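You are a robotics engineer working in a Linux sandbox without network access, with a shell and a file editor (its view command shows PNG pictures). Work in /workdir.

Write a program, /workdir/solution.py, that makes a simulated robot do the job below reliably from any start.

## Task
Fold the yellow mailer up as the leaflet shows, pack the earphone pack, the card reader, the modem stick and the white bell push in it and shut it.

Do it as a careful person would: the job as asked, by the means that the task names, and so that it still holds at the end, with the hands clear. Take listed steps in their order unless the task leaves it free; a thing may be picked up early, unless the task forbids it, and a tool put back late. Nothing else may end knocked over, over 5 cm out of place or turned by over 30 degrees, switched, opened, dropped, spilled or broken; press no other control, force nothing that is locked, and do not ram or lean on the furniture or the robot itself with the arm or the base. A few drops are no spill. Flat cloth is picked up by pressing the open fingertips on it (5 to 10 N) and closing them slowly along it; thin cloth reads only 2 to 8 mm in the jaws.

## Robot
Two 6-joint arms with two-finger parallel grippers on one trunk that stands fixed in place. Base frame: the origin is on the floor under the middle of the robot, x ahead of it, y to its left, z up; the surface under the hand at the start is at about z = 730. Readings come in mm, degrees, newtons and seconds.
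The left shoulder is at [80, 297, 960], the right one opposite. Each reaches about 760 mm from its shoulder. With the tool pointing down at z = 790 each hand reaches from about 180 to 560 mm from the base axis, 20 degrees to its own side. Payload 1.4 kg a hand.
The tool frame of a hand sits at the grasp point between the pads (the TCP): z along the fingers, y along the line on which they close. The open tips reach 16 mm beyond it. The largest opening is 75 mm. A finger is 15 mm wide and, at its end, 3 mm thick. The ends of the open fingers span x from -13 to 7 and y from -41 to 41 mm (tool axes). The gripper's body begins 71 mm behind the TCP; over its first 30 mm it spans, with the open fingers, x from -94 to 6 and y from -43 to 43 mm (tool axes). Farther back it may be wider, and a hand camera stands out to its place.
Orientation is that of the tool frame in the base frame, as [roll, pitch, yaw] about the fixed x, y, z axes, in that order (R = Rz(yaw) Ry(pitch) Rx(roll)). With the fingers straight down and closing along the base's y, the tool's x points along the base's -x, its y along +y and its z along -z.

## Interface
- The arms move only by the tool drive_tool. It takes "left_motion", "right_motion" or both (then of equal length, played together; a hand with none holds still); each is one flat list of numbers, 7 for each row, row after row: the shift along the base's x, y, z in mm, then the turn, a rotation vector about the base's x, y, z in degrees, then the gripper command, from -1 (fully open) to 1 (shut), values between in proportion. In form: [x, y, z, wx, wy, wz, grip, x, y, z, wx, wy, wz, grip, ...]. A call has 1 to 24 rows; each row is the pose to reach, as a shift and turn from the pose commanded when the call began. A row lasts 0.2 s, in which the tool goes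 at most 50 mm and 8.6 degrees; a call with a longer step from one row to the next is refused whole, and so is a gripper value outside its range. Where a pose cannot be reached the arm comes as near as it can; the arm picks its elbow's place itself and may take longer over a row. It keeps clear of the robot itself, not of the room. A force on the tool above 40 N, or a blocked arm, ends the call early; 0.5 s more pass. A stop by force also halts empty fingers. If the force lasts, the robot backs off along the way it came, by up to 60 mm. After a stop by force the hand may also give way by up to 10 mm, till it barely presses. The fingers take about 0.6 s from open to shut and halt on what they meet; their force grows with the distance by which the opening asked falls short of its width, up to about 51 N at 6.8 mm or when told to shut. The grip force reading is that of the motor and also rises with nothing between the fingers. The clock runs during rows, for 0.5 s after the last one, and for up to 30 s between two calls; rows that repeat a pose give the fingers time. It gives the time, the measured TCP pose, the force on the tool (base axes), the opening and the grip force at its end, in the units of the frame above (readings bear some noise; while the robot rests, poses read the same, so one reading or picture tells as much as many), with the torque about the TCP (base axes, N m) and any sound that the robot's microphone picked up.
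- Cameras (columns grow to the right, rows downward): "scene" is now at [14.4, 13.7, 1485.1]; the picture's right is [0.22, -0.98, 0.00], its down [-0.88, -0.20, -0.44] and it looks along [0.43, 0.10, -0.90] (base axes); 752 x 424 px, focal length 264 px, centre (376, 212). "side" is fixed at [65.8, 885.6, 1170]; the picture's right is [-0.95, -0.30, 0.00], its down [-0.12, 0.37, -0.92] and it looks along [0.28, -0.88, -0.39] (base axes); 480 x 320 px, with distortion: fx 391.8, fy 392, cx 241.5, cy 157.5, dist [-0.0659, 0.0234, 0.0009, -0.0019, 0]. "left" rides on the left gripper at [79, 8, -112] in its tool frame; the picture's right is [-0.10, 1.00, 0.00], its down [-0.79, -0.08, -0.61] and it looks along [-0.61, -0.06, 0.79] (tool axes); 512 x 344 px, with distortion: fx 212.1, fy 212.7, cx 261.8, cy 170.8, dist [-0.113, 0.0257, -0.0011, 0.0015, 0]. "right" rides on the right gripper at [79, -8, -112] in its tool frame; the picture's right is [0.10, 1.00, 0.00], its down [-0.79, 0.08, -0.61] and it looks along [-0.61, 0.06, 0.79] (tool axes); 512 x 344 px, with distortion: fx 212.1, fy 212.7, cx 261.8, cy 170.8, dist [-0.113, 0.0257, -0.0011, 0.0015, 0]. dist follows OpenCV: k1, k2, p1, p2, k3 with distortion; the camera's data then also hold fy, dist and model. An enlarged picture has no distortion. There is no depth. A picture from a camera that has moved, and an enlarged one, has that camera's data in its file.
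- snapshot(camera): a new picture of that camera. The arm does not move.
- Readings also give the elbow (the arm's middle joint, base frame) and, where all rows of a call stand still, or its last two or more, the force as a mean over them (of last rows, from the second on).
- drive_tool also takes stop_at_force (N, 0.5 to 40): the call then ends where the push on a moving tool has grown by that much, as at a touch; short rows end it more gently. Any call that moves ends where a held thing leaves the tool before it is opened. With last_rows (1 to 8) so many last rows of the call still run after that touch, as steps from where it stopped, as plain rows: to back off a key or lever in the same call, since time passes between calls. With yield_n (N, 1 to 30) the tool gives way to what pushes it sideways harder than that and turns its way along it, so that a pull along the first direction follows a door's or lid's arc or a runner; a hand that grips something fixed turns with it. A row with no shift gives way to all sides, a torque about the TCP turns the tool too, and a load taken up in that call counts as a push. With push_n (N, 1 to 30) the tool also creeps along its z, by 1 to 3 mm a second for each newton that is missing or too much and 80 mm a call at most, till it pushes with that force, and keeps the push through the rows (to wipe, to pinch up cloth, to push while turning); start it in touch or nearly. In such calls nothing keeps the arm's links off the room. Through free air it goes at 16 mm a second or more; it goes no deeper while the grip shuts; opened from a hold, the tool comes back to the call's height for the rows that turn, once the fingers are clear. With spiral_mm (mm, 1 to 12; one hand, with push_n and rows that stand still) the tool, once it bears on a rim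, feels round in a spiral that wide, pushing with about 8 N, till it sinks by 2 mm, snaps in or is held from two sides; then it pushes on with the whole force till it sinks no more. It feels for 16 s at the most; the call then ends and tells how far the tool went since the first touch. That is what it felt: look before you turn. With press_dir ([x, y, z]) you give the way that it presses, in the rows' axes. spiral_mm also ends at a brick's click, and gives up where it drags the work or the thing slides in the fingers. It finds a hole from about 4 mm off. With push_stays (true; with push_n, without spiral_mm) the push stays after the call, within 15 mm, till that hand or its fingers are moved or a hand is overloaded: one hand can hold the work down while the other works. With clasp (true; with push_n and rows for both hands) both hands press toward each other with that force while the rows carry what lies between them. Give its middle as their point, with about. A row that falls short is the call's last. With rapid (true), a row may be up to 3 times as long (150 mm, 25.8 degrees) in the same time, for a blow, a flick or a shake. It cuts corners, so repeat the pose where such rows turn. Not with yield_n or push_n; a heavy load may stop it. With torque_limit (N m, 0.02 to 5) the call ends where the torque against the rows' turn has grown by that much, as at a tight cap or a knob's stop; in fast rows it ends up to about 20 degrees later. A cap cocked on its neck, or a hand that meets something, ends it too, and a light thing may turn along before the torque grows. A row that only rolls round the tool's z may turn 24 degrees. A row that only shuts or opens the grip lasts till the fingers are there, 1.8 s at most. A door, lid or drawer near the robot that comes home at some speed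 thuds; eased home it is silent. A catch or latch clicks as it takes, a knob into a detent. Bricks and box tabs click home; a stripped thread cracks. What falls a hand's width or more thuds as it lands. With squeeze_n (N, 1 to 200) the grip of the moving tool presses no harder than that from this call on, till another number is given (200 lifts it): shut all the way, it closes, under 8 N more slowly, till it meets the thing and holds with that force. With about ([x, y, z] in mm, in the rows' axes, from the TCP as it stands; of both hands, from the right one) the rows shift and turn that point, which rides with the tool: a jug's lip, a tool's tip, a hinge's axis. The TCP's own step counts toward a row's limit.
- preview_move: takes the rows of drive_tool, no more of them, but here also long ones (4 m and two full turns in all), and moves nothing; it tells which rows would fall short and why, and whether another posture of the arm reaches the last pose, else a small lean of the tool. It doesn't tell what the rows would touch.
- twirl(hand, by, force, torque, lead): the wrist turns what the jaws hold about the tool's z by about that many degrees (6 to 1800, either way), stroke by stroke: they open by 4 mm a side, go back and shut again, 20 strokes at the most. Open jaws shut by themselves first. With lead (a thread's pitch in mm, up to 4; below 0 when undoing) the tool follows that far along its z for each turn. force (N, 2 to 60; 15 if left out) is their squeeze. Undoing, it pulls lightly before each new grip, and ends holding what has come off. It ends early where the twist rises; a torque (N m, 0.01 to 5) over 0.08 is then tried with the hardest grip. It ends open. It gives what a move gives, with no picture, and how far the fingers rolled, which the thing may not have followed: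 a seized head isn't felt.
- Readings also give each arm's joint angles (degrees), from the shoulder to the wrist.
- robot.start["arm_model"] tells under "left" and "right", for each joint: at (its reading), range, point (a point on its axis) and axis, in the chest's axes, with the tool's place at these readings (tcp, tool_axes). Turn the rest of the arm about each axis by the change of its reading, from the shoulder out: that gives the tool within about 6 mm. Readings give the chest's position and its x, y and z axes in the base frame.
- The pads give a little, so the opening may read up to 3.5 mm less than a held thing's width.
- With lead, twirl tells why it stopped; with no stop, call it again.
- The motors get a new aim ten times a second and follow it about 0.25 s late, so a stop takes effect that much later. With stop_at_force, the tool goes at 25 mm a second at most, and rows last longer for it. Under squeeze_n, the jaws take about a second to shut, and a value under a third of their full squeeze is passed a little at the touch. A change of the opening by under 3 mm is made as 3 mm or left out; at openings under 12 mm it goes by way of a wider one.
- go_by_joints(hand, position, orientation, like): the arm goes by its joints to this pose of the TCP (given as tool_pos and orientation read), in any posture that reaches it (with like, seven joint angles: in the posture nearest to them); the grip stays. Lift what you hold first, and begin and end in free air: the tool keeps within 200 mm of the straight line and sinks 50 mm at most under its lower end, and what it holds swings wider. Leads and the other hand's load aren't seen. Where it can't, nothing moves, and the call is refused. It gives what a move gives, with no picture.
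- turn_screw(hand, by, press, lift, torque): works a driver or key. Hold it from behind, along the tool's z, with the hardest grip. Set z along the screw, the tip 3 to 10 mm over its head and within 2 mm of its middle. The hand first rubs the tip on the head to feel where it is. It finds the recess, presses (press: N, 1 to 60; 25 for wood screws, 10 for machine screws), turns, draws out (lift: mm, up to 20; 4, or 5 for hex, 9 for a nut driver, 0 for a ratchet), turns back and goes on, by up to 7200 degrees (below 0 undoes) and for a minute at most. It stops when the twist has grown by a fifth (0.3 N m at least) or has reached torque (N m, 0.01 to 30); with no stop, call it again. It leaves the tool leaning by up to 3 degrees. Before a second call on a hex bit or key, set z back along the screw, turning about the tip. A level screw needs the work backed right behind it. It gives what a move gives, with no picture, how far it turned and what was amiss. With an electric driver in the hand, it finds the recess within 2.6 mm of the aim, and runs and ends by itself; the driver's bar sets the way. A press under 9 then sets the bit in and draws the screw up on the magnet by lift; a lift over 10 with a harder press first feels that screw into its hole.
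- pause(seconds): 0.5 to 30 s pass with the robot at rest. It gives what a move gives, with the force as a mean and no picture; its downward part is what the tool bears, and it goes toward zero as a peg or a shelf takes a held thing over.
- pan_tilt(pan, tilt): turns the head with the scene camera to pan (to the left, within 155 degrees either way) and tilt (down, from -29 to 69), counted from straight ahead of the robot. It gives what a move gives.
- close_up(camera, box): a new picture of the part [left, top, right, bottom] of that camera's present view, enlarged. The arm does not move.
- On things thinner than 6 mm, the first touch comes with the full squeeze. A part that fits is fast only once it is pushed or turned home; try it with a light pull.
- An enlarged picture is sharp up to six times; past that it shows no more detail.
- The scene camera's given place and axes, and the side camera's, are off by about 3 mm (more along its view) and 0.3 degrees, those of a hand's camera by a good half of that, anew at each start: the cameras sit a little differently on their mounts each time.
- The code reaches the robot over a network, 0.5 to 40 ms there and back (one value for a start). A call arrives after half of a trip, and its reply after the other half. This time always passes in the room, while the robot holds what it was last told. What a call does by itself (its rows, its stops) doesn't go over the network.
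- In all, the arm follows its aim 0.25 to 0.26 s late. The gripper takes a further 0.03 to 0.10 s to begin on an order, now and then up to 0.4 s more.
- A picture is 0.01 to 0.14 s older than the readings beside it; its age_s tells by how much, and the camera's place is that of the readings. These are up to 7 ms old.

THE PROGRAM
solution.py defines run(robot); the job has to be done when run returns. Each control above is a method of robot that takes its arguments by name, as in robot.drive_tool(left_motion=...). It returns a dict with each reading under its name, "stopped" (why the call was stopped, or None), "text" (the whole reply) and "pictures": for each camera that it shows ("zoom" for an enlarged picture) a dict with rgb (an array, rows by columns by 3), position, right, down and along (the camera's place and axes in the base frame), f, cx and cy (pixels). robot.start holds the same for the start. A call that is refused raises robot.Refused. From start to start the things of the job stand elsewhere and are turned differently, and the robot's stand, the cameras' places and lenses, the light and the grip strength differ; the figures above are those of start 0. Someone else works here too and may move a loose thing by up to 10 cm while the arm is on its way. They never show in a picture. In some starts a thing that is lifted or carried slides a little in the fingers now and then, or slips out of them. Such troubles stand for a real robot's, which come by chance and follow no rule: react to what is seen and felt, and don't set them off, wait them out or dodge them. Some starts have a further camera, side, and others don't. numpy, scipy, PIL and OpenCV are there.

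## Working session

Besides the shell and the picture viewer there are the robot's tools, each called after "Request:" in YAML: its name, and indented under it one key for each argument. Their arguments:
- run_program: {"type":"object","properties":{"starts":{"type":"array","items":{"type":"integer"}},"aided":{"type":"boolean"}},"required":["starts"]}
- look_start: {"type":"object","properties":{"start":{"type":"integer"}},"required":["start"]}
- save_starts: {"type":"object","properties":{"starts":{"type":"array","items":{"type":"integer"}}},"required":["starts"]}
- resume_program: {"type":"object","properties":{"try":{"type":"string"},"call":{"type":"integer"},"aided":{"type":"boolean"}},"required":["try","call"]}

Start 0 reads:
clock: 0.0
left_tool_pos: [379.3, 235.6, 941.4]
left_orientation: [-179.6, 0.0, 179.8]
left_contact_force: [-0.3, -0.8, 0.3]
left_moment: [0.0, -0.02, -0.01]
left_opening: 75.1
left_grasp_force: 0.1
left_joint angles: [9.9, 21.7, 0.0, 87.4, 70.8, 89.6, 9.7]
left_elbow: [176.0, 280.2, 1205.1]
right_tool_pos: [262.7, -77.3, 1002.7]
right_orientation: [180.0, 0.5, -179.7]
right_contact_force: [0.2, -0.6, 0.0]
right_moment: [0.03, 0.02, -0.01]
right_opening: 75.1
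right_grasp_force: 0.0
right_joint angles: [42.2, 13.2, 0.0, 84.6, 81.9, 90.3, 41.9]
right_elbow: [119.0, -245.9, 1216.8]
chest position: [0.1, -0.2, 959.9]
chest axes: [[1.0, -0.0001, 0.0], [0.0001, 1.0, 0.0], [0.0, 0.0, 1.0]]
head pan, tilt: [12.8, 64.0]
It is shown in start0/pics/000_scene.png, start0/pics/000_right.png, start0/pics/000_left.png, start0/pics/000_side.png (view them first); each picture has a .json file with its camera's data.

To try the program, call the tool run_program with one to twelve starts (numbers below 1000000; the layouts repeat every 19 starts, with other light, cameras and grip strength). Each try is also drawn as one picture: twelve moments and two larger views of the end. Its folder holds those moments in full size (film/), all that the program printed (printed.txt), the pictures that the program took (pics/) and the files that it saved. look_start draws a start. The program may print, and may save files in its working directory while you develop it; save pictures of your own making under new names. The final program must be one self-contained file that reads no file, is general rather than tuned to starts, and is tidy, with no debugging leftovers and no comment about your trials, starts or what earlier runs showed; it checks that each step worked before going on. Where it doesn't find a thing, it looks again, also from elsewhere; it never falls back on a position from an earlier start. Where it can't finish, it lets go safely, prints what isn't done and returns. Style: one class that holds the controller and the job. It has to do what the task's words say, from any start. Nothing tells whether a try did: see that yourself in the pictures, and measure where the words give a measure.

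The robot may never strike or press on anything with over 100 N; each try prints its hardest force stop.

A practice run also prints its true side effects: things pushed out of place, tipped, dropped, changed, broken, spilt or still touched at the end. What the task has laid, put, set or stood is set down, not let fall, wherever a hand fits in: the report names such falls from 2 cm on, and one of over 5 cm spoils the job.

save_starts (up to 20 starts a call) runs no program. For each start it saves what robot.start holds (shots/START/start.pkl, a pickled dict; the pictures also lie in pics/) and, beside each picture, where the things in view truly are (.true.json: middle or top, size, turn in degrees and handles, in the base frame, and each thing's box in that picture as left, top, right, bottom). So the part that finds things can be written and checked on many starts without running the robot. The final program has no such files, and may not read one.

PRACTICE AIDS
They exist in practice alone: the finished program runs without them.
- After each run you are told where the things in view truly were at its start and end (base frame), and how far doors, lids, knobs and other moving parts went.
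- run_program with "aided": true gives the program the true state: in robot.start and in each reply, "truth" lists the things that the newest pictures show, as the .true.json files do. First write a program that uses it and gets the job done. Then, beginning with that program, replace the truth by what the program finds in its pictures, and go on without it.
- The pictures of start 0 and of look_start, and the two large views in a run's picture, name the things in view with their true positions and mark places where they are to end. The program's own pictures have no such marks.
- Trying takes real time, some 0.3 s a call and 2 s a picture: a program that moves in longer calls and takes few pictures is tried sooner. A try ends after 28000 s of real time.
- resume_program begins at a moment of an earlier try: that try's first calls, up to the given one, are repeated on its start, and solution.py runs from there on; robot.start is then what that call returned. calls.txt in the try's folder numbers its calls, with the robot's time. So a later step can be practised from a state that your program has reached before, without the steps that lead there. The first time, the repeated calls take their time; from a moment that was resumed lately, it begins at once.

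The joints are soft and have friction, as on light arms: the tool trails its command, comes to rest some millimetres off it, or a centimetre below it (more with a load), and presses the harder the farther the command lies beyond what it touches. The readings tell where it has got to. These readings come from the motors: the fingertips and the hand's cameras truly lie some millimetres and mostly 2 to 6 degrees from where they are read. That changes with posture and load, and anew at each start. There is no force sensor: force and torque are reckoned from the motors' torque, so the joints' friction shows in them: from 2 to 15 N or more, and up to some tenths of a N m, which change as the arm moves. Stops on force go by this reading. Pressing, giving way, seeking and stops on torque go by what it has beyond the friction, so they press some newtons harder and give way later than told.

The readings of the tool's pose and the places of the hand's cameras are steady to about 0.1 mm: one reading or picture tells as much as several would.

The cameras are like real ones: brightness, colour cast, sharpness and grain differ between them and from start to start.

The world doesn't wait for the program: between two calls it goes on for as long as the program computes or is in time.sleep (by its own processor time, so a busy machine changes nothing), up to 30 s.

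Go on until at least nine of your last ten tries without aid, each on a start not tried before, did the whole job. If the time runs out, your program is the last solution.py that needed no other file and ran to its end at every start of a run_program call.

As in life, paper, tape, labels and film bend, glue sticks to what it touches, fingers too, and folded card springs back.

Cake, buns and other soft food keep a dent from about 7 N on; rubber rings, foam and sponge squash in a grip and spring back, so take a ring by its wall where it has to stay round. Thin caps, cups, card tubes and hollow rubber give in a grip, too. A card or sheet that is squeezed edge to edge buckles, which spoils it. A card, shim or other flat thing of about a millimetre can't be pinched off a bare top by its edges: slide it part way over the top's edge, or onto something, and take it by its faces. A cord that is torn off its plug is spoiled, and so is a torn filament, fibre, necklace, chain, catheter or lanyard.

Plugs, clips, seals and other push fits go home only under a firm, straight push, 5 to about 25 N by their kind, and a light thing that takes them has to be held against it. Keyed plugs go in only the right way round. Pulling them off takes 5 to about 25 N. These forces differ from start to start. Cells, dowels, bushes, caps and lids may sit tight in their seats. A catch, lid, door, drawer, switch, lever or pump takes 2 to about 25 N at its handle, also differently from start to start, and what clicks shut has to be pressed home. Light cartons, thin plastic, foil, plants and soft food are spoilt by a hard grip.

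```bash
cd /workdir; ls -laR . | head -60; cat start0/pics/*.json; nproc; free -g; python3 --version
```

```text
.:
total 16
drwxr-xr-x  4 agent agent 4096 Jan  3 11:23 .
drwxr-xr-x 22 root  root  4096 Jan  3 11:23 ..
drwxr-xr-x  2 agent agent 4096 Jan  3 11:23 pics
drwxr-xr-x  3 agent agent 4096 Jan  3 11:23 start0

./pics:
total 8
drwxr-xr-x 2 agent agent 4096 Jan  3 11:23 .
drwxr-xr-x 4 agent agent 4096 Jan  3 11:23 ..

./start0:
total 12
drwxr-xr-x 3 agent agent 4096 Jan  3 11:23 .
drwxr-xr-x 4 agent agent 4096 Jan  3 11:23 ..
drwxr-xr-x 2 agent agent 4096 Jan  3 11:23 pics

./start0/pics:
total 1248
drwxr-xr-x 2 agent agent   4096 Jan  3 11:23 .
drwxr-xr-x 3 agent agent   4096 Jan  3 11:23 ..
-rw-r--r-- 1 agent agent    275 Jan  1  1970 000_left.json
-rw-r--r-- 1 agent agent 258315 Jan  1  1970 000_left.png
-rw-r--r-- 1 agent agent    273 Jan  1  1970 000_right.json
-rw-r--r-- 1 agent agent 248724 Jan  1  1970 000_right.png
-rw-r--r-- 1 agent agent    194 Jan  1  1970 000_scene.json
-rw-r--r-- 1 agent agent 475477 Jan  1  1970 000_scene.png
-rw-r--r-- 1 agent agent    274 Jan  1  1970 000_side.json
-rw-r--r-- 1 agent agent 258826 Jan  1  1970 000_side.png
{"position": [300.7, 244.2, 1052.7], "right": [0.1017, 0.9948, -0.0071], "down": [0.7864, -0.0759, 0.613], "along": [0.6093, -0.0679, -0.7901], "f": 212.1, "cx": 261.8, "cy": 170.8, "fy": 212.7, "dist": [-0.113, 0.0257, -0.0011, 0.0015, 0], "model": "radial", "age_s": 0.014}{"position": [181.9, -85.8, 1114.3], "right": [-0.102, 0.9948, -0.0013], "down": [0.7812, 0.0808, 0.6191], "along": [0.616, 0.0621, -0.7853], "f": 212.1, "cx": 261.8, "cy": 170.8, "fy": 212.7, "dist": [-0.113, 0.0257, -0.0011, 0.0015, 0], "model": "radial", "age_s": 0.045}{"position": [14.4, 13.7, 1485.1], "right": [0.2209, -0.9753, 0.0], "down":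 [-0.8767, -0.1986, -0.4382], "along": [0.4274, 0.0968, -0.8989], "f": 263.7, "cx": 376.0, "cy": 212.0, "age_s": 0.028}{"position": [65.8, 885.6, 1170.0], "right": [-0.954, -0.2998, 0.0], "down": [-0.1157, 0.3681, -0.9226], "along": [0.2766, -0.8801, -0.3859], "f": 391.8, "cx": 241.5, "cy": 157.5, "fy": 392.0, "dist": [-0.0659, 0.0234, 0.0009, -0.0019, 0], "model": "radial", "age_s": 0.019}2
               total        used        free      shared  buff/cache   available
Mem:               3           0           3           0           0           3
Swap:              0           0           0
Python 3.13.15
```

View /workdir/start0/pics/000_scene.png

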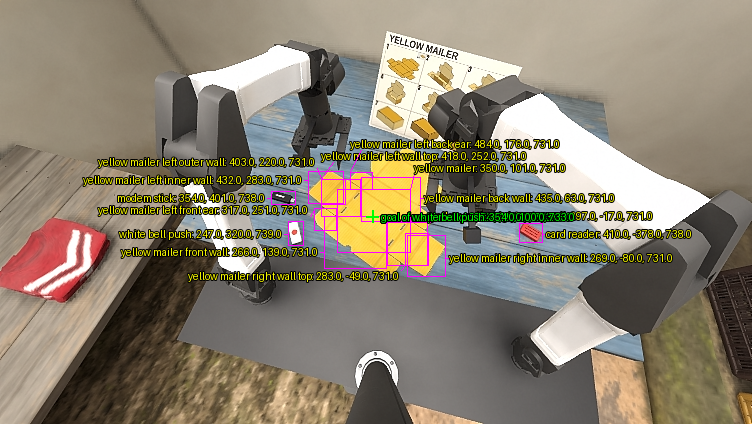

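View /workdir/start0/pics/000_right.png

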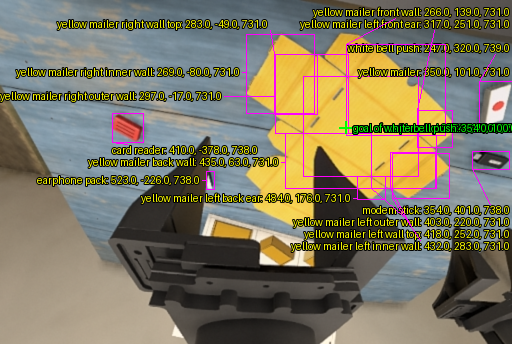

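View /workdir/start0/pics/000_left.png

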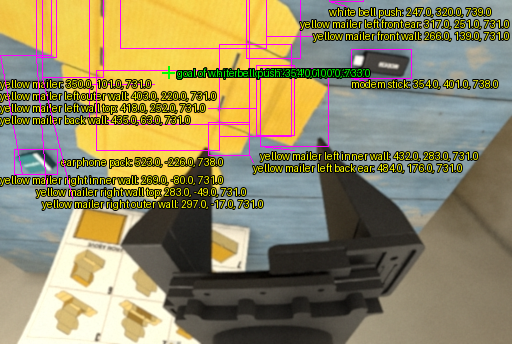

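View /workdir/start0/pics/000_side.png

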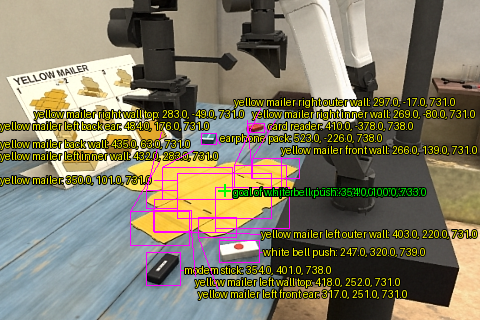

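Request:
save_starts:
  starts: [0,1,2,3,4,5,6,7,8,9,10,11,12,13,14,15,16,17,18]

```text
shots/0: start.pkl, pics/000_scene.true.json, pics/000_right.true.json, pics/000_left.true.json, pics/000_side.true.json
shots/1: start.pkl, pics/000_scene.true.json, pics/000_right.true.json, pics/000_left.true.json, pics/000_side.true.json
shots/2: start.pkl, pics/000_scene.true.json, pics/000_right.true.json, pics/000_left.true.json, pics/000_side.true.json
shots/3: start.pkl, pics/000_scene.true.json, pics/000_right.true.json, pics/000_left.true.json, pics/000_side.true.json
shots/4: start.pkl, pics/000_scene.true.json, pics/000_right.true.json, pics/000_left.true.json, pics/000_side.true.json
shots/5: start.pkl, pics/000_scene.true.json, pics/000_right.true.json, pics/000_left.true.json, pics/000_side.true.json
shots/6: start.pkl, pics/000_scene.true.json, pics/000_right.true.json, pics/000_left.true.json, pics/000_side.true.json
shots/7: start.pkl, pics/000_scene.true.json, pics/000_right.true.json, pics/000_left.true.json, pics/000_side.true.json
shots/8: start.pkl, pics/000_scene.true.json, pics/000_right.true.json, pics/000_left.true.json, pics/000_side.true.json
shots/9: start.pkl, pics/000_scene.true.json, pics/000_right.true.json, pics/000_left.true.json, pics/000_side.true.json
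shots/10: start.pkl, pics/000_scene.true.json, pics/000_right.true.json, pics/000_left.true.json, pics/000_side.true.json
shots/11: start.pkl, pics/000_scene.true.json, pics/000_right.true.json, pics/000_left.true.json, pics/000_side.true.json
shots/12: start.pkl, pics/000_scene.true.json, pics/000_right.true.json, pics/000_left.true.json, pics/000_side.true.json
shots/13: start.pkl, pics/000_scene.true.json, pics/000_right.true.json, pics/000_left.true.json, pics/000_side.true.json
shots/14: start.pkl, pics/000_scene.true.json, pics/000_right.true.json, pics/000_left.true.json, pics/000_side.true.json
shots/15: start.pkl, pics/000_scene.true.json, pics/000_right.true.json, pics/000_left.true.json, pics/000_side.true.json
shots/16: start.pkl, pics/000_scene.true.json, pics/000_right.true.json, pics/000_left.true.json, pics/000_side.true.json
shots/17: start.pkl, pics/000_scene.true.json, pics/000_right.true.json, pics/000_left.true.json, pics/000_side.true.json
shots/18: start.pkl, pics/000_scene.true.json, pics/000_right.true.json, pics/000_left.true.json, pics/000_side.true.json
```

```bash
cd /workdir; ls shots/0/pics; cat shots/0/pics/000_scene.true.json; python3 -c "
import pickle
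s=pickle.load(open('shots/0/start.pkl','rb'))
for k,v in s.items():
    if k=='pictures':
        for c,p in v.items(): print(c,{a:(b if a!='rgb' else b.shape) for a,b in p.items()})
    else: print(k,v)
"; pip list 2>/dev/null
```

```text
000_left.json
000_left.png
000_left.true.json
000_right.json
000_right.png
000_right.true.json
000_scene.json
000_scene.png
000_scene.true.json
000_side.json
000_side.png
000_side.true.json
{"time_s": 0.0, "things": [{"name": "yellow mailer", "centre": [350.0, 101.0, 731.0], "size": [196.0, 123.0, 3.0], "yaw": -114.0, "tilt": 0, "foot_top_z": [730.0, 733.0], "box": [337, 189, 410, 252]}, {"name": "earphone pack", "centre": [523.0, -226.0, 738.0], "size": [60.0, 40.0, 17.0], "yaw": -79.0, "tilt": 0, "foot_top_z": [730.0, 747.0]}, {"name": "yellow mailer inside", "top": [354.0, 100.0, 733.0], "size": [152.0, 96.0], "yaw": -114.0}, {"name": "card reader", "centre": [410.0, -378.0, 738.0], "size": [58.0, 36.0, 16.0], "yaw": -115.0, "tilt": 0, "foot_top_z": [730.0, 746.0], "box": [519, 223, 542, 242]}, {"name": "modem stick", "centre": [354.0, 401.0, 738.0], "size": [78.0, 28.0, 16.0], "yaw": -94.0, "tilt": 0, "foot_top_z": [730.0, 746.0], "box": [271, 191, 295, 204]}, {"name": "white bell push", "centre": [247.0, 320.0, 739.0], "size": [70.0, 30.0, 18.0], "yaw": 32.0, "tilt": 0, "foot_top_z": [730.0, 748.0], "box": [288, 221, 303, 245]}, {"name": "yellow mailer left outer wall", "centre": [403.0, 220.0, 731.0], "moves": "turns", "axis": [0.91, -0.41, 0.0], "pivot": [391.0, 191.0, 731.0], "now": 0.0, "shut_open": [90.0, 0.0], "box": [321, 179, 360, 216]}, {"name": "yellow mailer left wall top", "centre": [418.0, 252.0, 731.0], "moves": "turns", "axis": [0.91, -0.41, 0.0], "pivot": [416.0, 249.0, 731.0], "now": 0.0, "shut_open": [90.0, 0.0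], "box": [321, 179, 345, 204]}, {"name": "yellow mailer left front ear", "centre": [317.0, 251.0, 731.0], "handles": [[329.0, 269.0, 731.0]], "moves": "turns", "axis": [0.91, -0.41, 0.0], "pivot": [304.0, 226.0, 731.0], "now": -0.0, "shut_open": [90.0, 0.0], "box": [314, 208, 336, 230]}, {"name": "yellow mailer left inner wall", "centre": [432.0, 283.0, 731.0], "handles": [[441.0, 305.0, 731.0]], "moves": "turns", "axis": [0.91, -0.41, 0.0], "pivot": [419.0, 255.0, 731.0], "now": 0.0, "shut_open": [90.0, 0.0], "box": [308, 171, 343, 203]}, {"name": "yellow mailer left back ear", "centre": [484.0, 176.0, 731.0], "handles": [[489.0, 198.0, 731.0]], "moves": "turns", "axis": [0.91, -0.41, 0.0], "pivot": [475.0, 150.0, 731.0], "now": 0.0, "shut_open": [90.0, 0.0], "box": [350, 172, 372, 189]}, {"name": "yellow mailer front wall", "centre": [266.0, 139.0, 731.0], "moves": "turns", "axis": [0.41, 0.91, 0.0], "pivot": [294.0, 127.0, 731.0], "now": 0.0, "shut_open": [90.0, 0.0], "box": [324, 216, 386, 268]}, {"name": "yellow mailer right inner wall", "centre": [269.0, -80.0, 731.0], "handles": [[260.0, -102.0, 731.0]], "moves": "turns", "axis": [-0.91, 0.41, 0.0], "pivot": [282.0, -52.0, 731.0], "now": 0.0, "shut_open": [90.0, 0.0], "box": [407, 235, 445, 276]}, {"name": "yellow mailer right wall top", "centre": [283.0, -49.0, 731.0], "moves": "turns", "axis": [-0.91, 0.41, 0.0], "pivot": [285.0, -46.0, 731.0], "now": 0.0, "shut_open": [90.0, 0.0], "box": [405, 233, 428, 265]}, {"name": "yellow mailer back wall", "centre": [435.0, 63.0, 731.0], "moves": "turns", "axis": [-0.41, -0.91, 0.0], "pivot": [407.0, 76.0, 731.0], "now": -0.0, "shut_open": [90.0, 0.0], "box": [361, 177, 420, 221]}, {"name": "yellow mailer right outer wall", "centre": [297.0, -17.0, 731.0], "moves": "turns",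 "axis": [-0.91, 0.41, 0.0], "pivot": [310.0, 12.0, 731.0], "now": 0.0, "shut_open": [90.0, 0.0], "box": [387, 222, 427, 265]}]}stopped None
text clock: 0.0
left_tool_pos: [379.3, 235.6, 941.4]
left_orientation: [-179.6, 0.0, 179.8]
left_contact_force: [-0.3, -0.8, 0.3]
left_moment: [0.0, -0.02, -0.01]
left_opening: 75.1
left_grasp_force: 0.1
left_joint angles: [9.9, 21.7, 0.0, 87.4, 70.8, 89.6, 9.7]
left_elbow: [176.0, 280.2, 1205.1]
right_tool_pos: [262.7, -77.3, 1002.7]
right_orientation: [180.0, 0.5, -179.7]
right_contact_force: [0.2, -0.6, 0.0]
right_moment: [0.03, 0.02, -0.01]
right_opening: 75.1
right_grasp_force: 0.0
right_joint angles: [42.2, 13.2, 0.0, 84.6, 81.9, 90.3, 41.9]
right_elbow: [119.0, -245.9, 1216.8]
chest position: [0.1, -0.2, 959.9]
chest axes: [[1.0, -0.0001, 0.0], [0.0001, 1.0, 0.0], [0.0, 0.0, 1.0]]
head pan, tilt: [12.8, 64.0]
clock 0.0
left_tool_pos [379.3, 235.6, 941.4]
left_orientation [-179.6, 0.0, 179.8]
left_contact_force [-0.3, -0.8, 0.3]
left_moment [0.0, -0.02, -0.01]
left_opening 75.1
left_grasp_force 0.1
left_joint angles [9.9, 21.7, 0.0, 87.4, 70.8, 89.6, 9.7]
left_elbow [176.0, 280.2, 1205.1]
right_tool_pos [262.7, -77.3, 1002.7]
right_orientation [180.0, 0.5, -179.7]
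right_contact_force [0.2, -0.6, 0.0]
right_moment [0.03, 0.02, -0.01]
right_opening 75.1
right_grasp_force 0.0
right_joint angles [42.2, 13.2, 0.0, 84.6, 81.9, 90.3, 41.9]
right_elbow [119.0, -245.9, 1216.8]
chest position [0.1, -0.2, 959.9]
chest axes [[1.0, -0.0001, 0.0], [0.0001, 1.0, 0.0], [0.0, 0.0, 1.0]]
head pan, tilt [12.8, 64.0]
scene {'position': array([  14.4,   13.7, 1485.1]), 'right': array([ 0.2209, -0.9753,  0.    ]), 'down': array([-0.8767, -0.1986, -0.4382]), 'along': array([ 0.4274,  0.0968, -0.8989]), 'f': 263.7, 'cx': 376.0, 'cy': 212.0, 'age_s': 0.028, 'rgb': (424, 752, 3)}
right {'position': array([ 181.9,  -85.8, 1114.3]), 'right': array([-0.102 ,  0.9948, -0.0013]), 'down': array([0.7812, 0.0808, 0.6191]), 'along': array([ 0.616 ,  0.0621, -0.7853]), 'f': 212.1, 'cx': 261.8, 'cy': 170.8, 'fy': 212.7, 'dist': array([-0.113 ,  0.0257, -0.0011,  0.0015,  0.    ]), 'model': 'radial', 'age_s': 0.045, 'rgb': (344, 512, 3)}
left {'position': array([ 300.7,  244.2, 1052.7]), 'right': array([ 0.1017,  0.9948, -0.0071]), 'down': array([ 0.7864, -0.0759,  0.613 ]), 'along': array([ 0.6093, -0.0679, -0.7901]), 'f': 212.1, 'cx': 261.8, 'cy': 170.8, 'fy': 212.7, 'dist': array([-0.113 ,  0.0257, -0.0011,  0.0015,  0.    ]), 'model': 'radial', 'age_s': 0.014, 'rgb': (344, 512, 3)}
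side {'position': array([  65.8,  885.6, 1170. ]), 'right': array([-0.954 , -0.2998,  0.    ]), 'down': array([-0.1157,  0.3681, -0.9226]), 'along': array([ 0.2766, -0.8801, -0.3859]), 'f': 391.8, 'cx': 241.5, 'cy': 157.5, 'fy': 392.0, 'dist': array([-0.0659,  0.0234,  0.0009, -0.0019,  0.    ]), 'model': 'radial', 'age_s': 0.019, 'rgb': (320, 480, 3)}
arm_model {'left': {'at': [9.88, 21.69, 0.0, 87.44, 70.8, 89.59, 9.69], 'range': [[-148.0, 173.0], [-88.0, 118.0], [0.0, 0.0], [2.0, 175.0], [-88.0, 88.0], [2.0, 178.0], [-118.0, 118.0]], 'point': [[60.0, 300.0, -40.9], [79.7, 296.5, 0.0], [79.7, 296.5, 0.0], [175.8, 279.8, 245.3], [423.2, 236.7, 221.7], [462.2, 229.9, 147.7], [423.3, 236.4, 112.4]], 'axis': [[0.0, 0.0, -1.0], [0.1717, 0.9852, 0.0], [0.0, 0.0, 0.0], [0.1717, 0.9852, 0.0], [0.1717, 0.9852, 0.0], [0.9852, -0.1717, 0.0012], [0.0001, 0.0073, 1.0]], 'slides': [False, False, False, False, False, False, False], 'tcp': [379.3, 235.6, -18.6], 'tool_axes': [[-1.0, 0.0034, 0.0], [0.0034, 1.0, -0.0073], [-0.0001, -0.0073, -1.0]]}, 'right': {'at': [42.25, 13.22, 0.0, 84.56, 81.89, 90.35, 41.93], 'range': [[-148.0, 173.0], [-88.0, 118.0], [0.0, 0.0], [2.0, 175.0], [-88.0, 88.0], [2.0, 178.0], [-118.0, 118.0]], 'point': [[60.0, -300.0, -40.9], [74.8, -286.5, 0.0], [74.8, -286.5, 0.0], [119.5, -245.9, 257.0], [305.2, -77.3, 283.3], [334.8, -50.4, 209.5], [305.8, -77.0, 174.0]], 'axis': [[0.0, 0.0, 1.0], [-0.6724, 0.7402, 0.0], [0.0, 0.0, 0.0], [-0.6724, 0.7402, 0.0], [-0.6724, 0.7402, 0.0], [-0.7402, -0.6723, -0.0057], [0.0083, -0.0006, -1.0]], 'slides': [False, False, False, False, False, False, False], 'tcp': [262.9, -77.3, 42.6], 'tool_axes': [[-1.0, -0.0056, -0.0083], [-0.0056, 1.0, -0.0007], [0.0083, -0.0006, -1.0]]}}
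```

```bash
cd /workdir; cat > summ.py <<'E'
import json,glob,pickle
for s in range(19):
    th={}
    for f in glob.glob(f'shots/{s}/pics/*.true.json'):
        for t in json.load(open(f))['things']:
            th.setdefault(t['name'],t)
    st=pickle.load(open(f'shots/{s}/start.pkl','rb'))
    print('---',s,list(st['pictures']),st['head pan, tilt'],st['chest position'],st['left_tool_pos'],st['right_tool_pos'],st['pictures']['scene']['position'],st['pictures']['scene']['f'],st['pictures']['left']['f'])
    for n,t in th.items():
        if 'size' in t: print('   ',n,t.get('centre',t.get('top')),t['size'],t['yaw'])
    if s==0:
        for n,t in th.items():
            if 'size' not in t: print('   ',t)
    else: print('    parts',len([1 for t in th.values() if 'size' not in t]))
E
python3 summ.py; python3 -c "import cv2,scipy,numpy;print(cv2.__version__,scipy.__version__,numpy.__version__)"; python3 -c "import matplotlib" ; python3 -c "import mujoco"
```

```text
--- 0 ['scene', 'right', 'left', 'side'] [12.8, 64.0] [0.1, -0.2, 959.9] [379.3, 235.6, 941.4] [262.7, -77.3, 1002.7] [  14.4   13.7 1485.1] 263.7 212.1
    yellow mailer [350.0, 101.0, 731.0] [196.0, 123.0, 3.0] -114.0
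    earphone pack [523.0, -226.0, 738.0] [60.0, 40.0, 17.0] -79.0
    yellow mailer inside [354.0, 100.0, 733.0] [152.0, 96.0] -114.0
    card reader [410.0, -378.0, 738.0] [58.0, 36.0, 16.0] -115.0
    modem stick [354.0, 401.0, 738.0] [78.0, 28.0, 16.0] -94.0
    white bell push [247.0, 320.0, 739.0] [70.0, 30.0, 18.0] 32.0
    {'name': 'yellow mailer left outer wall', 'centre': [403.0, 220.0, 731.0], 'moves': 'turns', 'axis': [0.91, -0.41, 0.0], 'pivot': [391.0, 191.0, 731.0], 'now': 0.0, 'shut_open': [90.0, 0.0], 'box': [154, 199, 215, 232]}
    {'name': 'yellow mailer left wall top', 'centre': [418.0, 252.0, 731.0], 'moves': 'turns', 'axis': [0.91, -0.41, 0.0], 'pivot': [416.0, 249.0, 731.0], 'now': 0.0, 'shut_open': [90.0, 0.0], 'box': [153, 210, 191, 231]}
    {'name': 'yellow mailer left front ear', 'centre': [317.0, 251.0, 731.0], 'handles': [[329.0, 269.0, 731.0]], 'moves': 'turns', 'axis': [0.91, -0.41, 0.0], 'pivot': [304.0, 226.0, 731.0], 'now': -0.0, 'shut_open': [90.0, 0.0], 'box': [198, 217, 236, 237]}
    {'name': 'yellow mailer left inner wall', 'centre': [432.0, 283.0, 731.0], 'handles': [[441.0, 305.0, 731.0]], 'moves': 'turns', 'axis': [0.91, -0.41, 0.0], 'pivot': [419.0, 255.0, 731.0], 'now': 0.0, 'shut_open': [90.0, 0.0], 'box': [130, 211, 189, 245]}
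    {'name': 'yellow mailer left back ear', 'centre': [484.0, 176.0, 731.0], 'handles': [[489.0, 198.0, 731.0]], 'moves': 'turns', 'axis': [0.91, -0.41, 0.0], 'pivot': [475.0, 150.0, 731.0], 'now': 0.0, 'shut_open': [90.0, 0.0], 'box': [146, 190, 177, 208]}
    {'name': 'yellow mailer front wall', 'centre': [266.0, 139.0, 731.0], 'moves': 'turns', 'axis': [0.41, 0.91, 0.0], 'pivot': [294.0, 127.0, 731.0], 'now': 0.0, 'shut_open': [90.0, 0.0], 'box': [215, 187, 289, 228]}
    {'name': 'yellow mailer right inner wall', 'centre': [269.0, -80.0, 731.0], 'handles': [[260.0, -102.0, 731.0]], 'moves': 'turns', 'axis': [-0.91, 0.41, 0.0], 'pivot': [282.0, -52.0, 731.0], 'now': 0.0, 'shut_open': [90.0, 0.0], 'box': [252, 158, 299, 178]}
    {'name': 'yellow mailer right wall top', 'centre': [283.0, -49.0, 731.0], 'moves': 'turns', 'axis': [-0.91, 0.41, 0.0], 'pivot': [285.0, -46.0, 731.0], 'now': 0.0, 'shut_open': [90.0, 0.0], 'box': [251, 165, 286, 178]}
    {'name': 'yellow mailer back wall', 'centre': [435.0, 63.0, 731.0], 'moves': 'turns', 'axis': [-0.41, -0.91, 0.0], 'pivot': [407.0, 76.0, 731.0], 'now': -0.0, 'shut_open': [90.0, 0.0], 'box': [162, 167, 232, 199]}
    {'name': 'yellow mailer right outer wall', 'centre': [297.0, -17.0, 731.0], 'moves': 'turns', 'axis': [-0.91, 0.41, 0.0], 'pivot': [310.0, 12.0, 731.0], 'now': 0.0, 'shut_open': [90.0, 0.0], 'box': [234, 165, 286, 187]}
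--- 1 ['scene', 'right', 'left', 'side'] [-18.9, 63.5] [0.1, 0.1, 960.0] [365.2, 465.5, 940.6] [340.3, -198.7, 963.6] [  13.1  -20.3 1485.6] 326.1 212.1
    yellow mailer [362.0, -62.0, 731.0] [196.0, 123.0, 3.0] -83.0
    earphone pack [345.0, -421.0, 738.0] [60.0, 40.0, 17.0] -170.0
    yellow mailer inside [366.0, -62.0, 733.0] [152.0, 96.0] -83.0
    card reader [473.0, -358.0, 738.0] [58.0, 36.0, 16.0] 61.0
    modem stick [595.0, 179.0, 738.0] [78.0, 28.0, 16.0] 110.0
    white bell push [476.0, 193.0, 739.0] [70.0, 30.0, 18.0] -128.0
    parts 10
--- 2 ['scene', 'right', 'left', 'side'] [-3.8, 60.3] [0.1, -0.1, 959.9] [296.4, 153.2, 972.8] [363.7, -143.1, 943.6] [  20.1   -4.3 1489.1] 351.0 212.1
    yellow mailer [393.0, -27.0, 731.0] [196.0, 123.0, 3.0] -77.0
    earphone pack [358.0, -360.0, 738.0] [60.0, 40.0, 17.0] 102.0
    yellow mailer inside [397.0, -26.0, 733.0] [152.0, 96.0] -77.0
    card reader [565.0, -293.0, 738.0] [58.0, 36.0, 16.0] -111.0
    modem stick [506.0, 327.0, 738.0] [78.0, 28.0, 16.0] 56.0
    white bell push [399.0, 404.0, 739.0] [70.0, 30.0, 18.0] 138.0
    parts 10
--- 3 ['scene', 'right', 'left', 'side'] [6.6, 61.5] [-0.2, -0.1, 959.9] [289.7, 168.0, 989.5] [316.2, -105.6, 941.6] [  18.5    7.4 1487.8] 343.5 212.1
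    yellow mailer [341.0, 69.0, 731.0] [196.0, 123.0, 3.0] -76.0
    earphone pack [355.0, -269.0, 738.0] [60.0, 40.0, 17.0] 170.0
    yellow mailer inside [345.0, 70.0, 733.0] [152.0, 96.0] -76.0
    card reader [558.0, -220.0, 738.0] [58.0, 36.0, 16.0] 94.0
    modem stick [464.0, 338.0, 738.0] [78.0, 28.0, 16.0] 138.0
    white bell push [566.0, 408.0, 739.0] [70.0, 30.0, 18.0] -34.0
    parts 10
--- 4 ['scene', 'right', 'left', 'side'] [-4.8, 63.5] [-0.1, -0.0, 959.9] [320.1, 88.9, 942.4] [312.4, -240.0, 1008.3] [  16.3   -5.2 1485.7] 301.9 212.1
    yellow mailer [409.0, -74.0, 731.0] [196.0, 123.0, 3.0] -95.0
    earphone pack [264.0, -315.0, 738.0] [60.0, 40.0, 17.0] -105.0
    yellow mailer inside [413.0, -74.0, 733.0] [152.0, 96.0] -95.0
    card reader [438.0, -457.0, 738.0] [58.0, 36.0, 16.0] -132.0
    modem stick [370.0, 271.0, 738.0] [78.0, 28.0, 16.0] -105.0
    white bell push [521.0, 169.0, 739.0] [70.0, 30.0, 18.0] 97.0
    parts 10
--- 5 ['scene', 'right', 'left', 'side'] [-7.6, 63.6] [0.1, 0.0, 960.1] [269.7, 38.0, 942.7] [278.0, -279.3, 1005.9] [  15.9   -8.2 1485.6] 279.7 212.1
    yellow mailer [239.0, -113.0, 731.0] [196.0, 123.0, 3.0] -128.0
    earphone pack [518.0, -387.0, 738.0] [60.0, 40.0, 17.0] 145.0
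    yellow mailer inside [242.0, -115.0, 733.0] [152.0, 96.0] -128.0
    card reader [185.0, -451.0, 738.0] [58.0, 36.0, 16.0] 27.0
    modem stick [391.0, 305.0, 738.0] [78.0, 28.0, 16.0] -120.0
    white bell push [287.0, 239.0, 739.0] [70.0, 30.0, 18.0] -66.0
    parts 10
--- 6 ['scene', 'right', 'left', 'side'] [1.9, 59.8] [0.2, -0.1, 960.1] [336.4, 517.5, 943.3] [352.1, -178.0, 941.5] [  20.9    2.2 1489.8] 282.8 212.1
    yellow mailer [389.0, -10.0, 731.0] [196.0, 123.0, 3.0] -91.0
    earphone pack [549.0, -370.0, 738.0] [60.0, 40.0, 17.0] 3.0
    yellow mailer inside [393.0, -11.0, 733.0] [152.0, 96.0] -91.0
    card reader [543.0, -234.0, 738.0] [58.0, 36.0, 16.0] -74.0
    modem stick [475.0, 277.0, 738.0] [78.0, 28.0, 16.0] 90.0
    white bell push [624.0, 239.0, 739.0] [70.0, 30.0, 18.0] 139.0
    parts 10
--- 7 ['scene', 'right', 'left', 'side'] [3.9, 68.3] [-0.3, 0.0, 960.2] [323.0, 95.5, 941.9] [297.9, -149.7, 975.5] [  10.5    3.8 1480.7] 338.5 212.1
    yellow mailer [236.0, -48.0, 731.0] [196.0, 123.0, 3.0] -115.0
    earphone pack [321.0, -312.0, 738.0] [60.0, 40.0, 17.0] -74.0
    yellow mailer inside [240.0, -50.0, 733.0] [152.0, 96.0] -115.0
    card reader [200.0, -342.0, 738.0] [58.0, 36.0, 16.0] -95.0
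    modem stick [410.0, 236.0, 738.0] [78.0, 28.0, 16.0] 118.0
    white bell push [465.0, 358.0, 739.0] [70.0, 30.0, 18.0] 92.0
    parts 10
--- 8 ['scene', 'right', 'left', 'side'] [-10.0, 67.2] [0.2, -0.1, 960.1] [302.3, 146.5, 979.8] [293.4, -157.1, 986.1] [  11.   -10.  1481.7] 286.3 212.1
    yellow mailer [277.0, 9.0, 731.0] [196.0, 123.0, 3.0] -113.0
    earphone pack [411.0, -306.0, 738.0] [60.0, 40.0, 17.0] -142.0
    yellow mailer inside [280.0, 8.0, 733.0] [152.0, 96.0] -113.0
    card reader [295.0, -327.0, 738.0] [58.0, 36.0, 16.0] -126.0
    modem stick [587.0, 292.0, 738.0] [78.0, 28.0, 16.0] 151.0
    white bell push [393.0, 301.0, 739.0] [70.0, 30.0, 18.0] 152.0
    parts 10
--- 9 ['scene', 'right', 'left', 'side'] [5.2, 68.8] [0.1, 0.0, 959.9] [344.1, 193.1, 941.5] [278.1, -447.2, 1011.0] [   9.7    5.  1480.1] 259.4 212.1
    yellow mailer [321.0, 44.0, 731.0] [196.0, 123.0, 3.0] -105.0
    earphone pack [381.0, -282.0, 738.0] [60.0, 40.0, 17.0] -31.0
    yellow mailer inside [325.0, 43.0, 733.0] [152.0, 96.0] -105.0
    card reader [554.0, -252.0, 738.0] [58.0, 36.0, 16.0] 88.0
    modem stick [501.0, 260.0, 738.0] [78.0, 28.0, 16.0] -19.0
    white bell push [260.0, 365.0, 739.0] [70.0, 30.0, 18.0] 4.0
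    parts 10
--- 10 ['scene', 'right', 'left', 'side'] [12.3, 63.7] [-0.0, -0.0, 960.1] [310.0, 127.3, 970.4] [308.8, -128.2, 974.9] [  14.9   13.3 1485.4] 327.9 212.1
    yellow mailer [386.0, -26.0, 731.0] [196.0, 123.0, 3.0] -85.0
    earphone pack [257.0, -233.0, 738.0] [60.0, 40.0, 17.0] 135.0
    yellow mailer inside [390.0, -26.0, 733.0] [152.0, 96.0] -85.0
    card reader [569.0, -214.0, 738.0] [58.0, 36.0, 16.0] -40.0
    modem stick [561.0, 332.0, 738.0] [78.0, 28.0, 16.0] 136.0
    white bell push [293.0, 274.0, 739.0] [70.0, 30.0, 18.0] 153.0
    parts 10
--- 11 ['scene', 'right', 'left', 'side'] [13.4, 60.6] [0.1, -0.2, 960.0] [243.1, 599.8, 943.8] [300.4, -391.1, 964.0] [  18.1   15.3 1488.8] 306.7 212.1
    yellow mailer [320.0, 154.0, 731.0] [196.0, 123.0, 3.0] -102.0
    earphone pack [459.0, -227.0, 738.0] [60.0, 40.0, 17.0] 88.0
    yellow mailer inside [324.0, 153.0, 733.0] [152.0, 96.0] -102.0
    card reader [497.0, -76.0, 738.0] [58.0, 36.0, 16.0] -167.0
    modem stick [529.0, 350.0, 738.0] [78.0, 28.0, 16.0] 179.0
    white bell push [459.0, 457.0, 739.0] [70.0, 30.0, 18.0] -100.0
    parts 7
--- 12 ['scene', 'right', 'left', 'side'] [12.0, 66.3] [-0.1, -0.1, 960.0] [241.3, 492.8, 968.1] [322.5, -83.2, 941.3] [  11.8   12.3 1482.6] 262.6 212.1
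    yellow mailer [413.0, 63.0, 731.0] [196.0, 123.0, 3.0] -72.0
    earphone pack [655.0, -254.0, 738.0] [60.0, 40.0, 17.0] -98.0
    yellow mailer inside [416.0, 64.0, 733.0] [152.0, 96.0] -72.0
    card reader [517.0, -279.0, 738.0] [58.0, 36.0, 16.0] -123.0
    modem stick [415.0, 426.0, 738.0] [78.0, 28.0, 16.0] -120.0
    white bell push [542.0, 350.0, 739.0] [70.0, 30.0, 18.0] 95.0
    parts 10
--- 13 ['scene', 'right', 'left', 'side'] [14.6, 53.3] [-0.1, -0.0, 959.9] [356.3, 174.3, 942.5] [254.7, -473.4, 962.4] [  25.4   18.6 1497.8] 331.2 212.1
    yellow mailer [453.0, -25.0, 731.0] [196.0, 123.0, 3.0] -63.0
    earphone pack [639.0, -379.0, 738.0] [60.0, 40.0, 17.0] -67.0
    yellow mailer inside [457.0, -23.0, 733.0] [152.0, 96.0] -63.0
    card reader [541.0, -305.0, 738.0] [58.0, 36.0, 16.0] 97.0
    modem stick [498.0, 336.0, 738.0] [78.0, 28.0, 16.0] 15.0
    white bell push [698.0, 233.0, 739.0] [70.0, 30.0, 18.0] 11.0
    parts 10
--- 14 ['scene', 'right', 'left', 'side'] [-18.3, 50.7] [0.0, 0.0, 959.8] [378.2, 445.9, 941.2] [313.9, -276.8, 941.1] [  26.5  -23.9 1501.2] 276.6 212.1
    yellow mailer [384.0, -153.0, 731.0] [196.0, 123.0, 3.0] -124.0
    earphone pack [453.0, -464.0, 738.0] [60.0, 40.0, 17.0] -166.0
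    yellow mailer inside [388.0, -155.0, 733.0] [152.0, 96.0] -124.0
    card reader [362.0, -412.0, 738.0] [58.0, 36.0, 16.0] -163.0
    modem stick [512.0, 214.0, 738.0] [78.0, 28.0, 16.0] 164.0
    white bell push [391.0, 333.0, 739.0] [70.0, 30.0, 18.0] -91.0
    parts 10
--- 15 ['scene', 'right', 'left', 'side'] [-23.4, 65.5] [0.1, -0.0, 960.1] [285.8, 430.5, 989.1] [290.4, -562.9, 942.5] [   9.2  -23.9 1483.5] 261.6 212.1
    yellow mailer [385.0, -77.0, 731.0] [196.0, 123.0, 3.0] -83.0
    earphone pack [651.0, -327.0, 738.0] [60.0, 40.0, 17.0] 88.0
    yellow mailer inside [389.0, -77.0, 733.0] [152.0, 96.0] -83.0
    card reader [579.0, -275.0, 738.0] [58.0, 36.0, 16.0] 69.0
    modem stick [676.0, 110.0, 738.0] [78.0, 28.0, 16.0] 34.0
    white bell push [494.0, 168.0, 739.0] [70.0, 30.0, 18.0] 43.0
    parts 6
--- 16 ['scene', 'right', 'left', 'side'] [6.8, 68.8] [0.1, 0.0, 960.0] [299.5, 145.8, 975.2] [318.5, -96.7, 941.8] [   9.5    6.7 1480.2] 292.7 212.1
    yellow mailer [379.0, 17.0, 731.0] [196.0, 123.0, 3.0] -122.0
    earphone pack [562.0, -298.0, 738.0] [60.0, 40.0, 17.0] -24.0
    yellow mailer inside [382.0, 14.0, 733.0] [152.0, 96.0] -122.0
    card reader [449.0, -277.0, 738.0] [58.0, 36.0, 16.0] -104.0
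    modem stick [435.0, 344.0, 738.0] [78.0, 28.0, 16.0] -156.0
    white bell push [458.0, 445.0, 739.0] [70.0, 30.0, 18.0] 154.0
    parts 10
--- 17 ['scene', 'right', 'left', 'side'] [-7.1, 63.5] [0.1, -0.1, 960.2] [306.2, 135.4, 962.6] [365.8, -143.0, 941.2] [  16.    -7.7 1485.6] 256.5 212.1
    yellow mailer [308.0, -35.0, 731.0] [196.0, 123.0, 3.0] -90.0
    earphone pack [434.0, -368.0, 738.0] [60.0, 40.0, 17.0] 27.0
    yellow mailer inside [312.0, -35.0, 733.0] [152.0, 96.0] -90.0
    card reader [516.0, -239.0, 738.0] [58.0, 36.0, 16.0] 56.0
    modem stick [305.0, 356.0, 738.0] [78.0, 28.0, 16.0] -66.0
    white bell push [408.0, 220.0, 739.0] [70.0, 30.0, 18.0] 103.0
    parts 10
--- 18 ['scene', 'right', 'left', 'side'] [0.5, 66.6] [0.1, 0.0, 959.9] [312.7, 112.8, 990.2] [291.1, -163.6, 1000.5] [1.2700e+01 5.0000e-01 1.4824e+03] 291.0 212.1
    yellow mailer [261.0, -26.0, 731.0] [196.0, 123.0, 3.0] -103.0
    earphone pack [531.0, -455.0, 738.0] [60.0, 40.0, 17.0] -124.0
    yellow mailer inside [265.0, -26.0, 733.0] [152.0, 96.0] -103.0
    card reader [540.0, -300.0, 738.0] [58.0, 36.0, 16.0] 71.0
    modem stick [444.0, 311.0, 738.0] [78.0, 28.0, 16.0] 130.0
    white bell push [278.0, 375.0, 739.0] [70.0, 30.0, 18.0] -13.0
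    parts 10
4.12.0 1.16.1 2.3.5Traceback (most recent call last):
  File "<string>", line 1, in <module>
    import matplotlib
ModuleNotFoundError: No module named 'matplotlib'
```

```bash
cd /workdir; python3 -c "
import pickle,cv2,numpy as np
ims=[]
for s in range(19):
    st=pickle.load(open(f'shots/{s}/start.pkl','rb'))
    im=st['pictures']['scene']['rgb'][:,:,::-1].copy()
    cv2.putText(im,str(s),(10,30),0,1,(0,0,255),2)
    ims.append(im)
ims.append(ims[0]*0)
import os; os.makedirs('v',exist_ok=True)
for k in range(0,20,6):
    sub=ims[k:k+6]
    cv2.imwrite(f'v/sc{k}.png',np.vstack([np.hstack(sub[i:i+2]) for i in range(0,len(sub),2)]))
"
```

```text
(no output)
```

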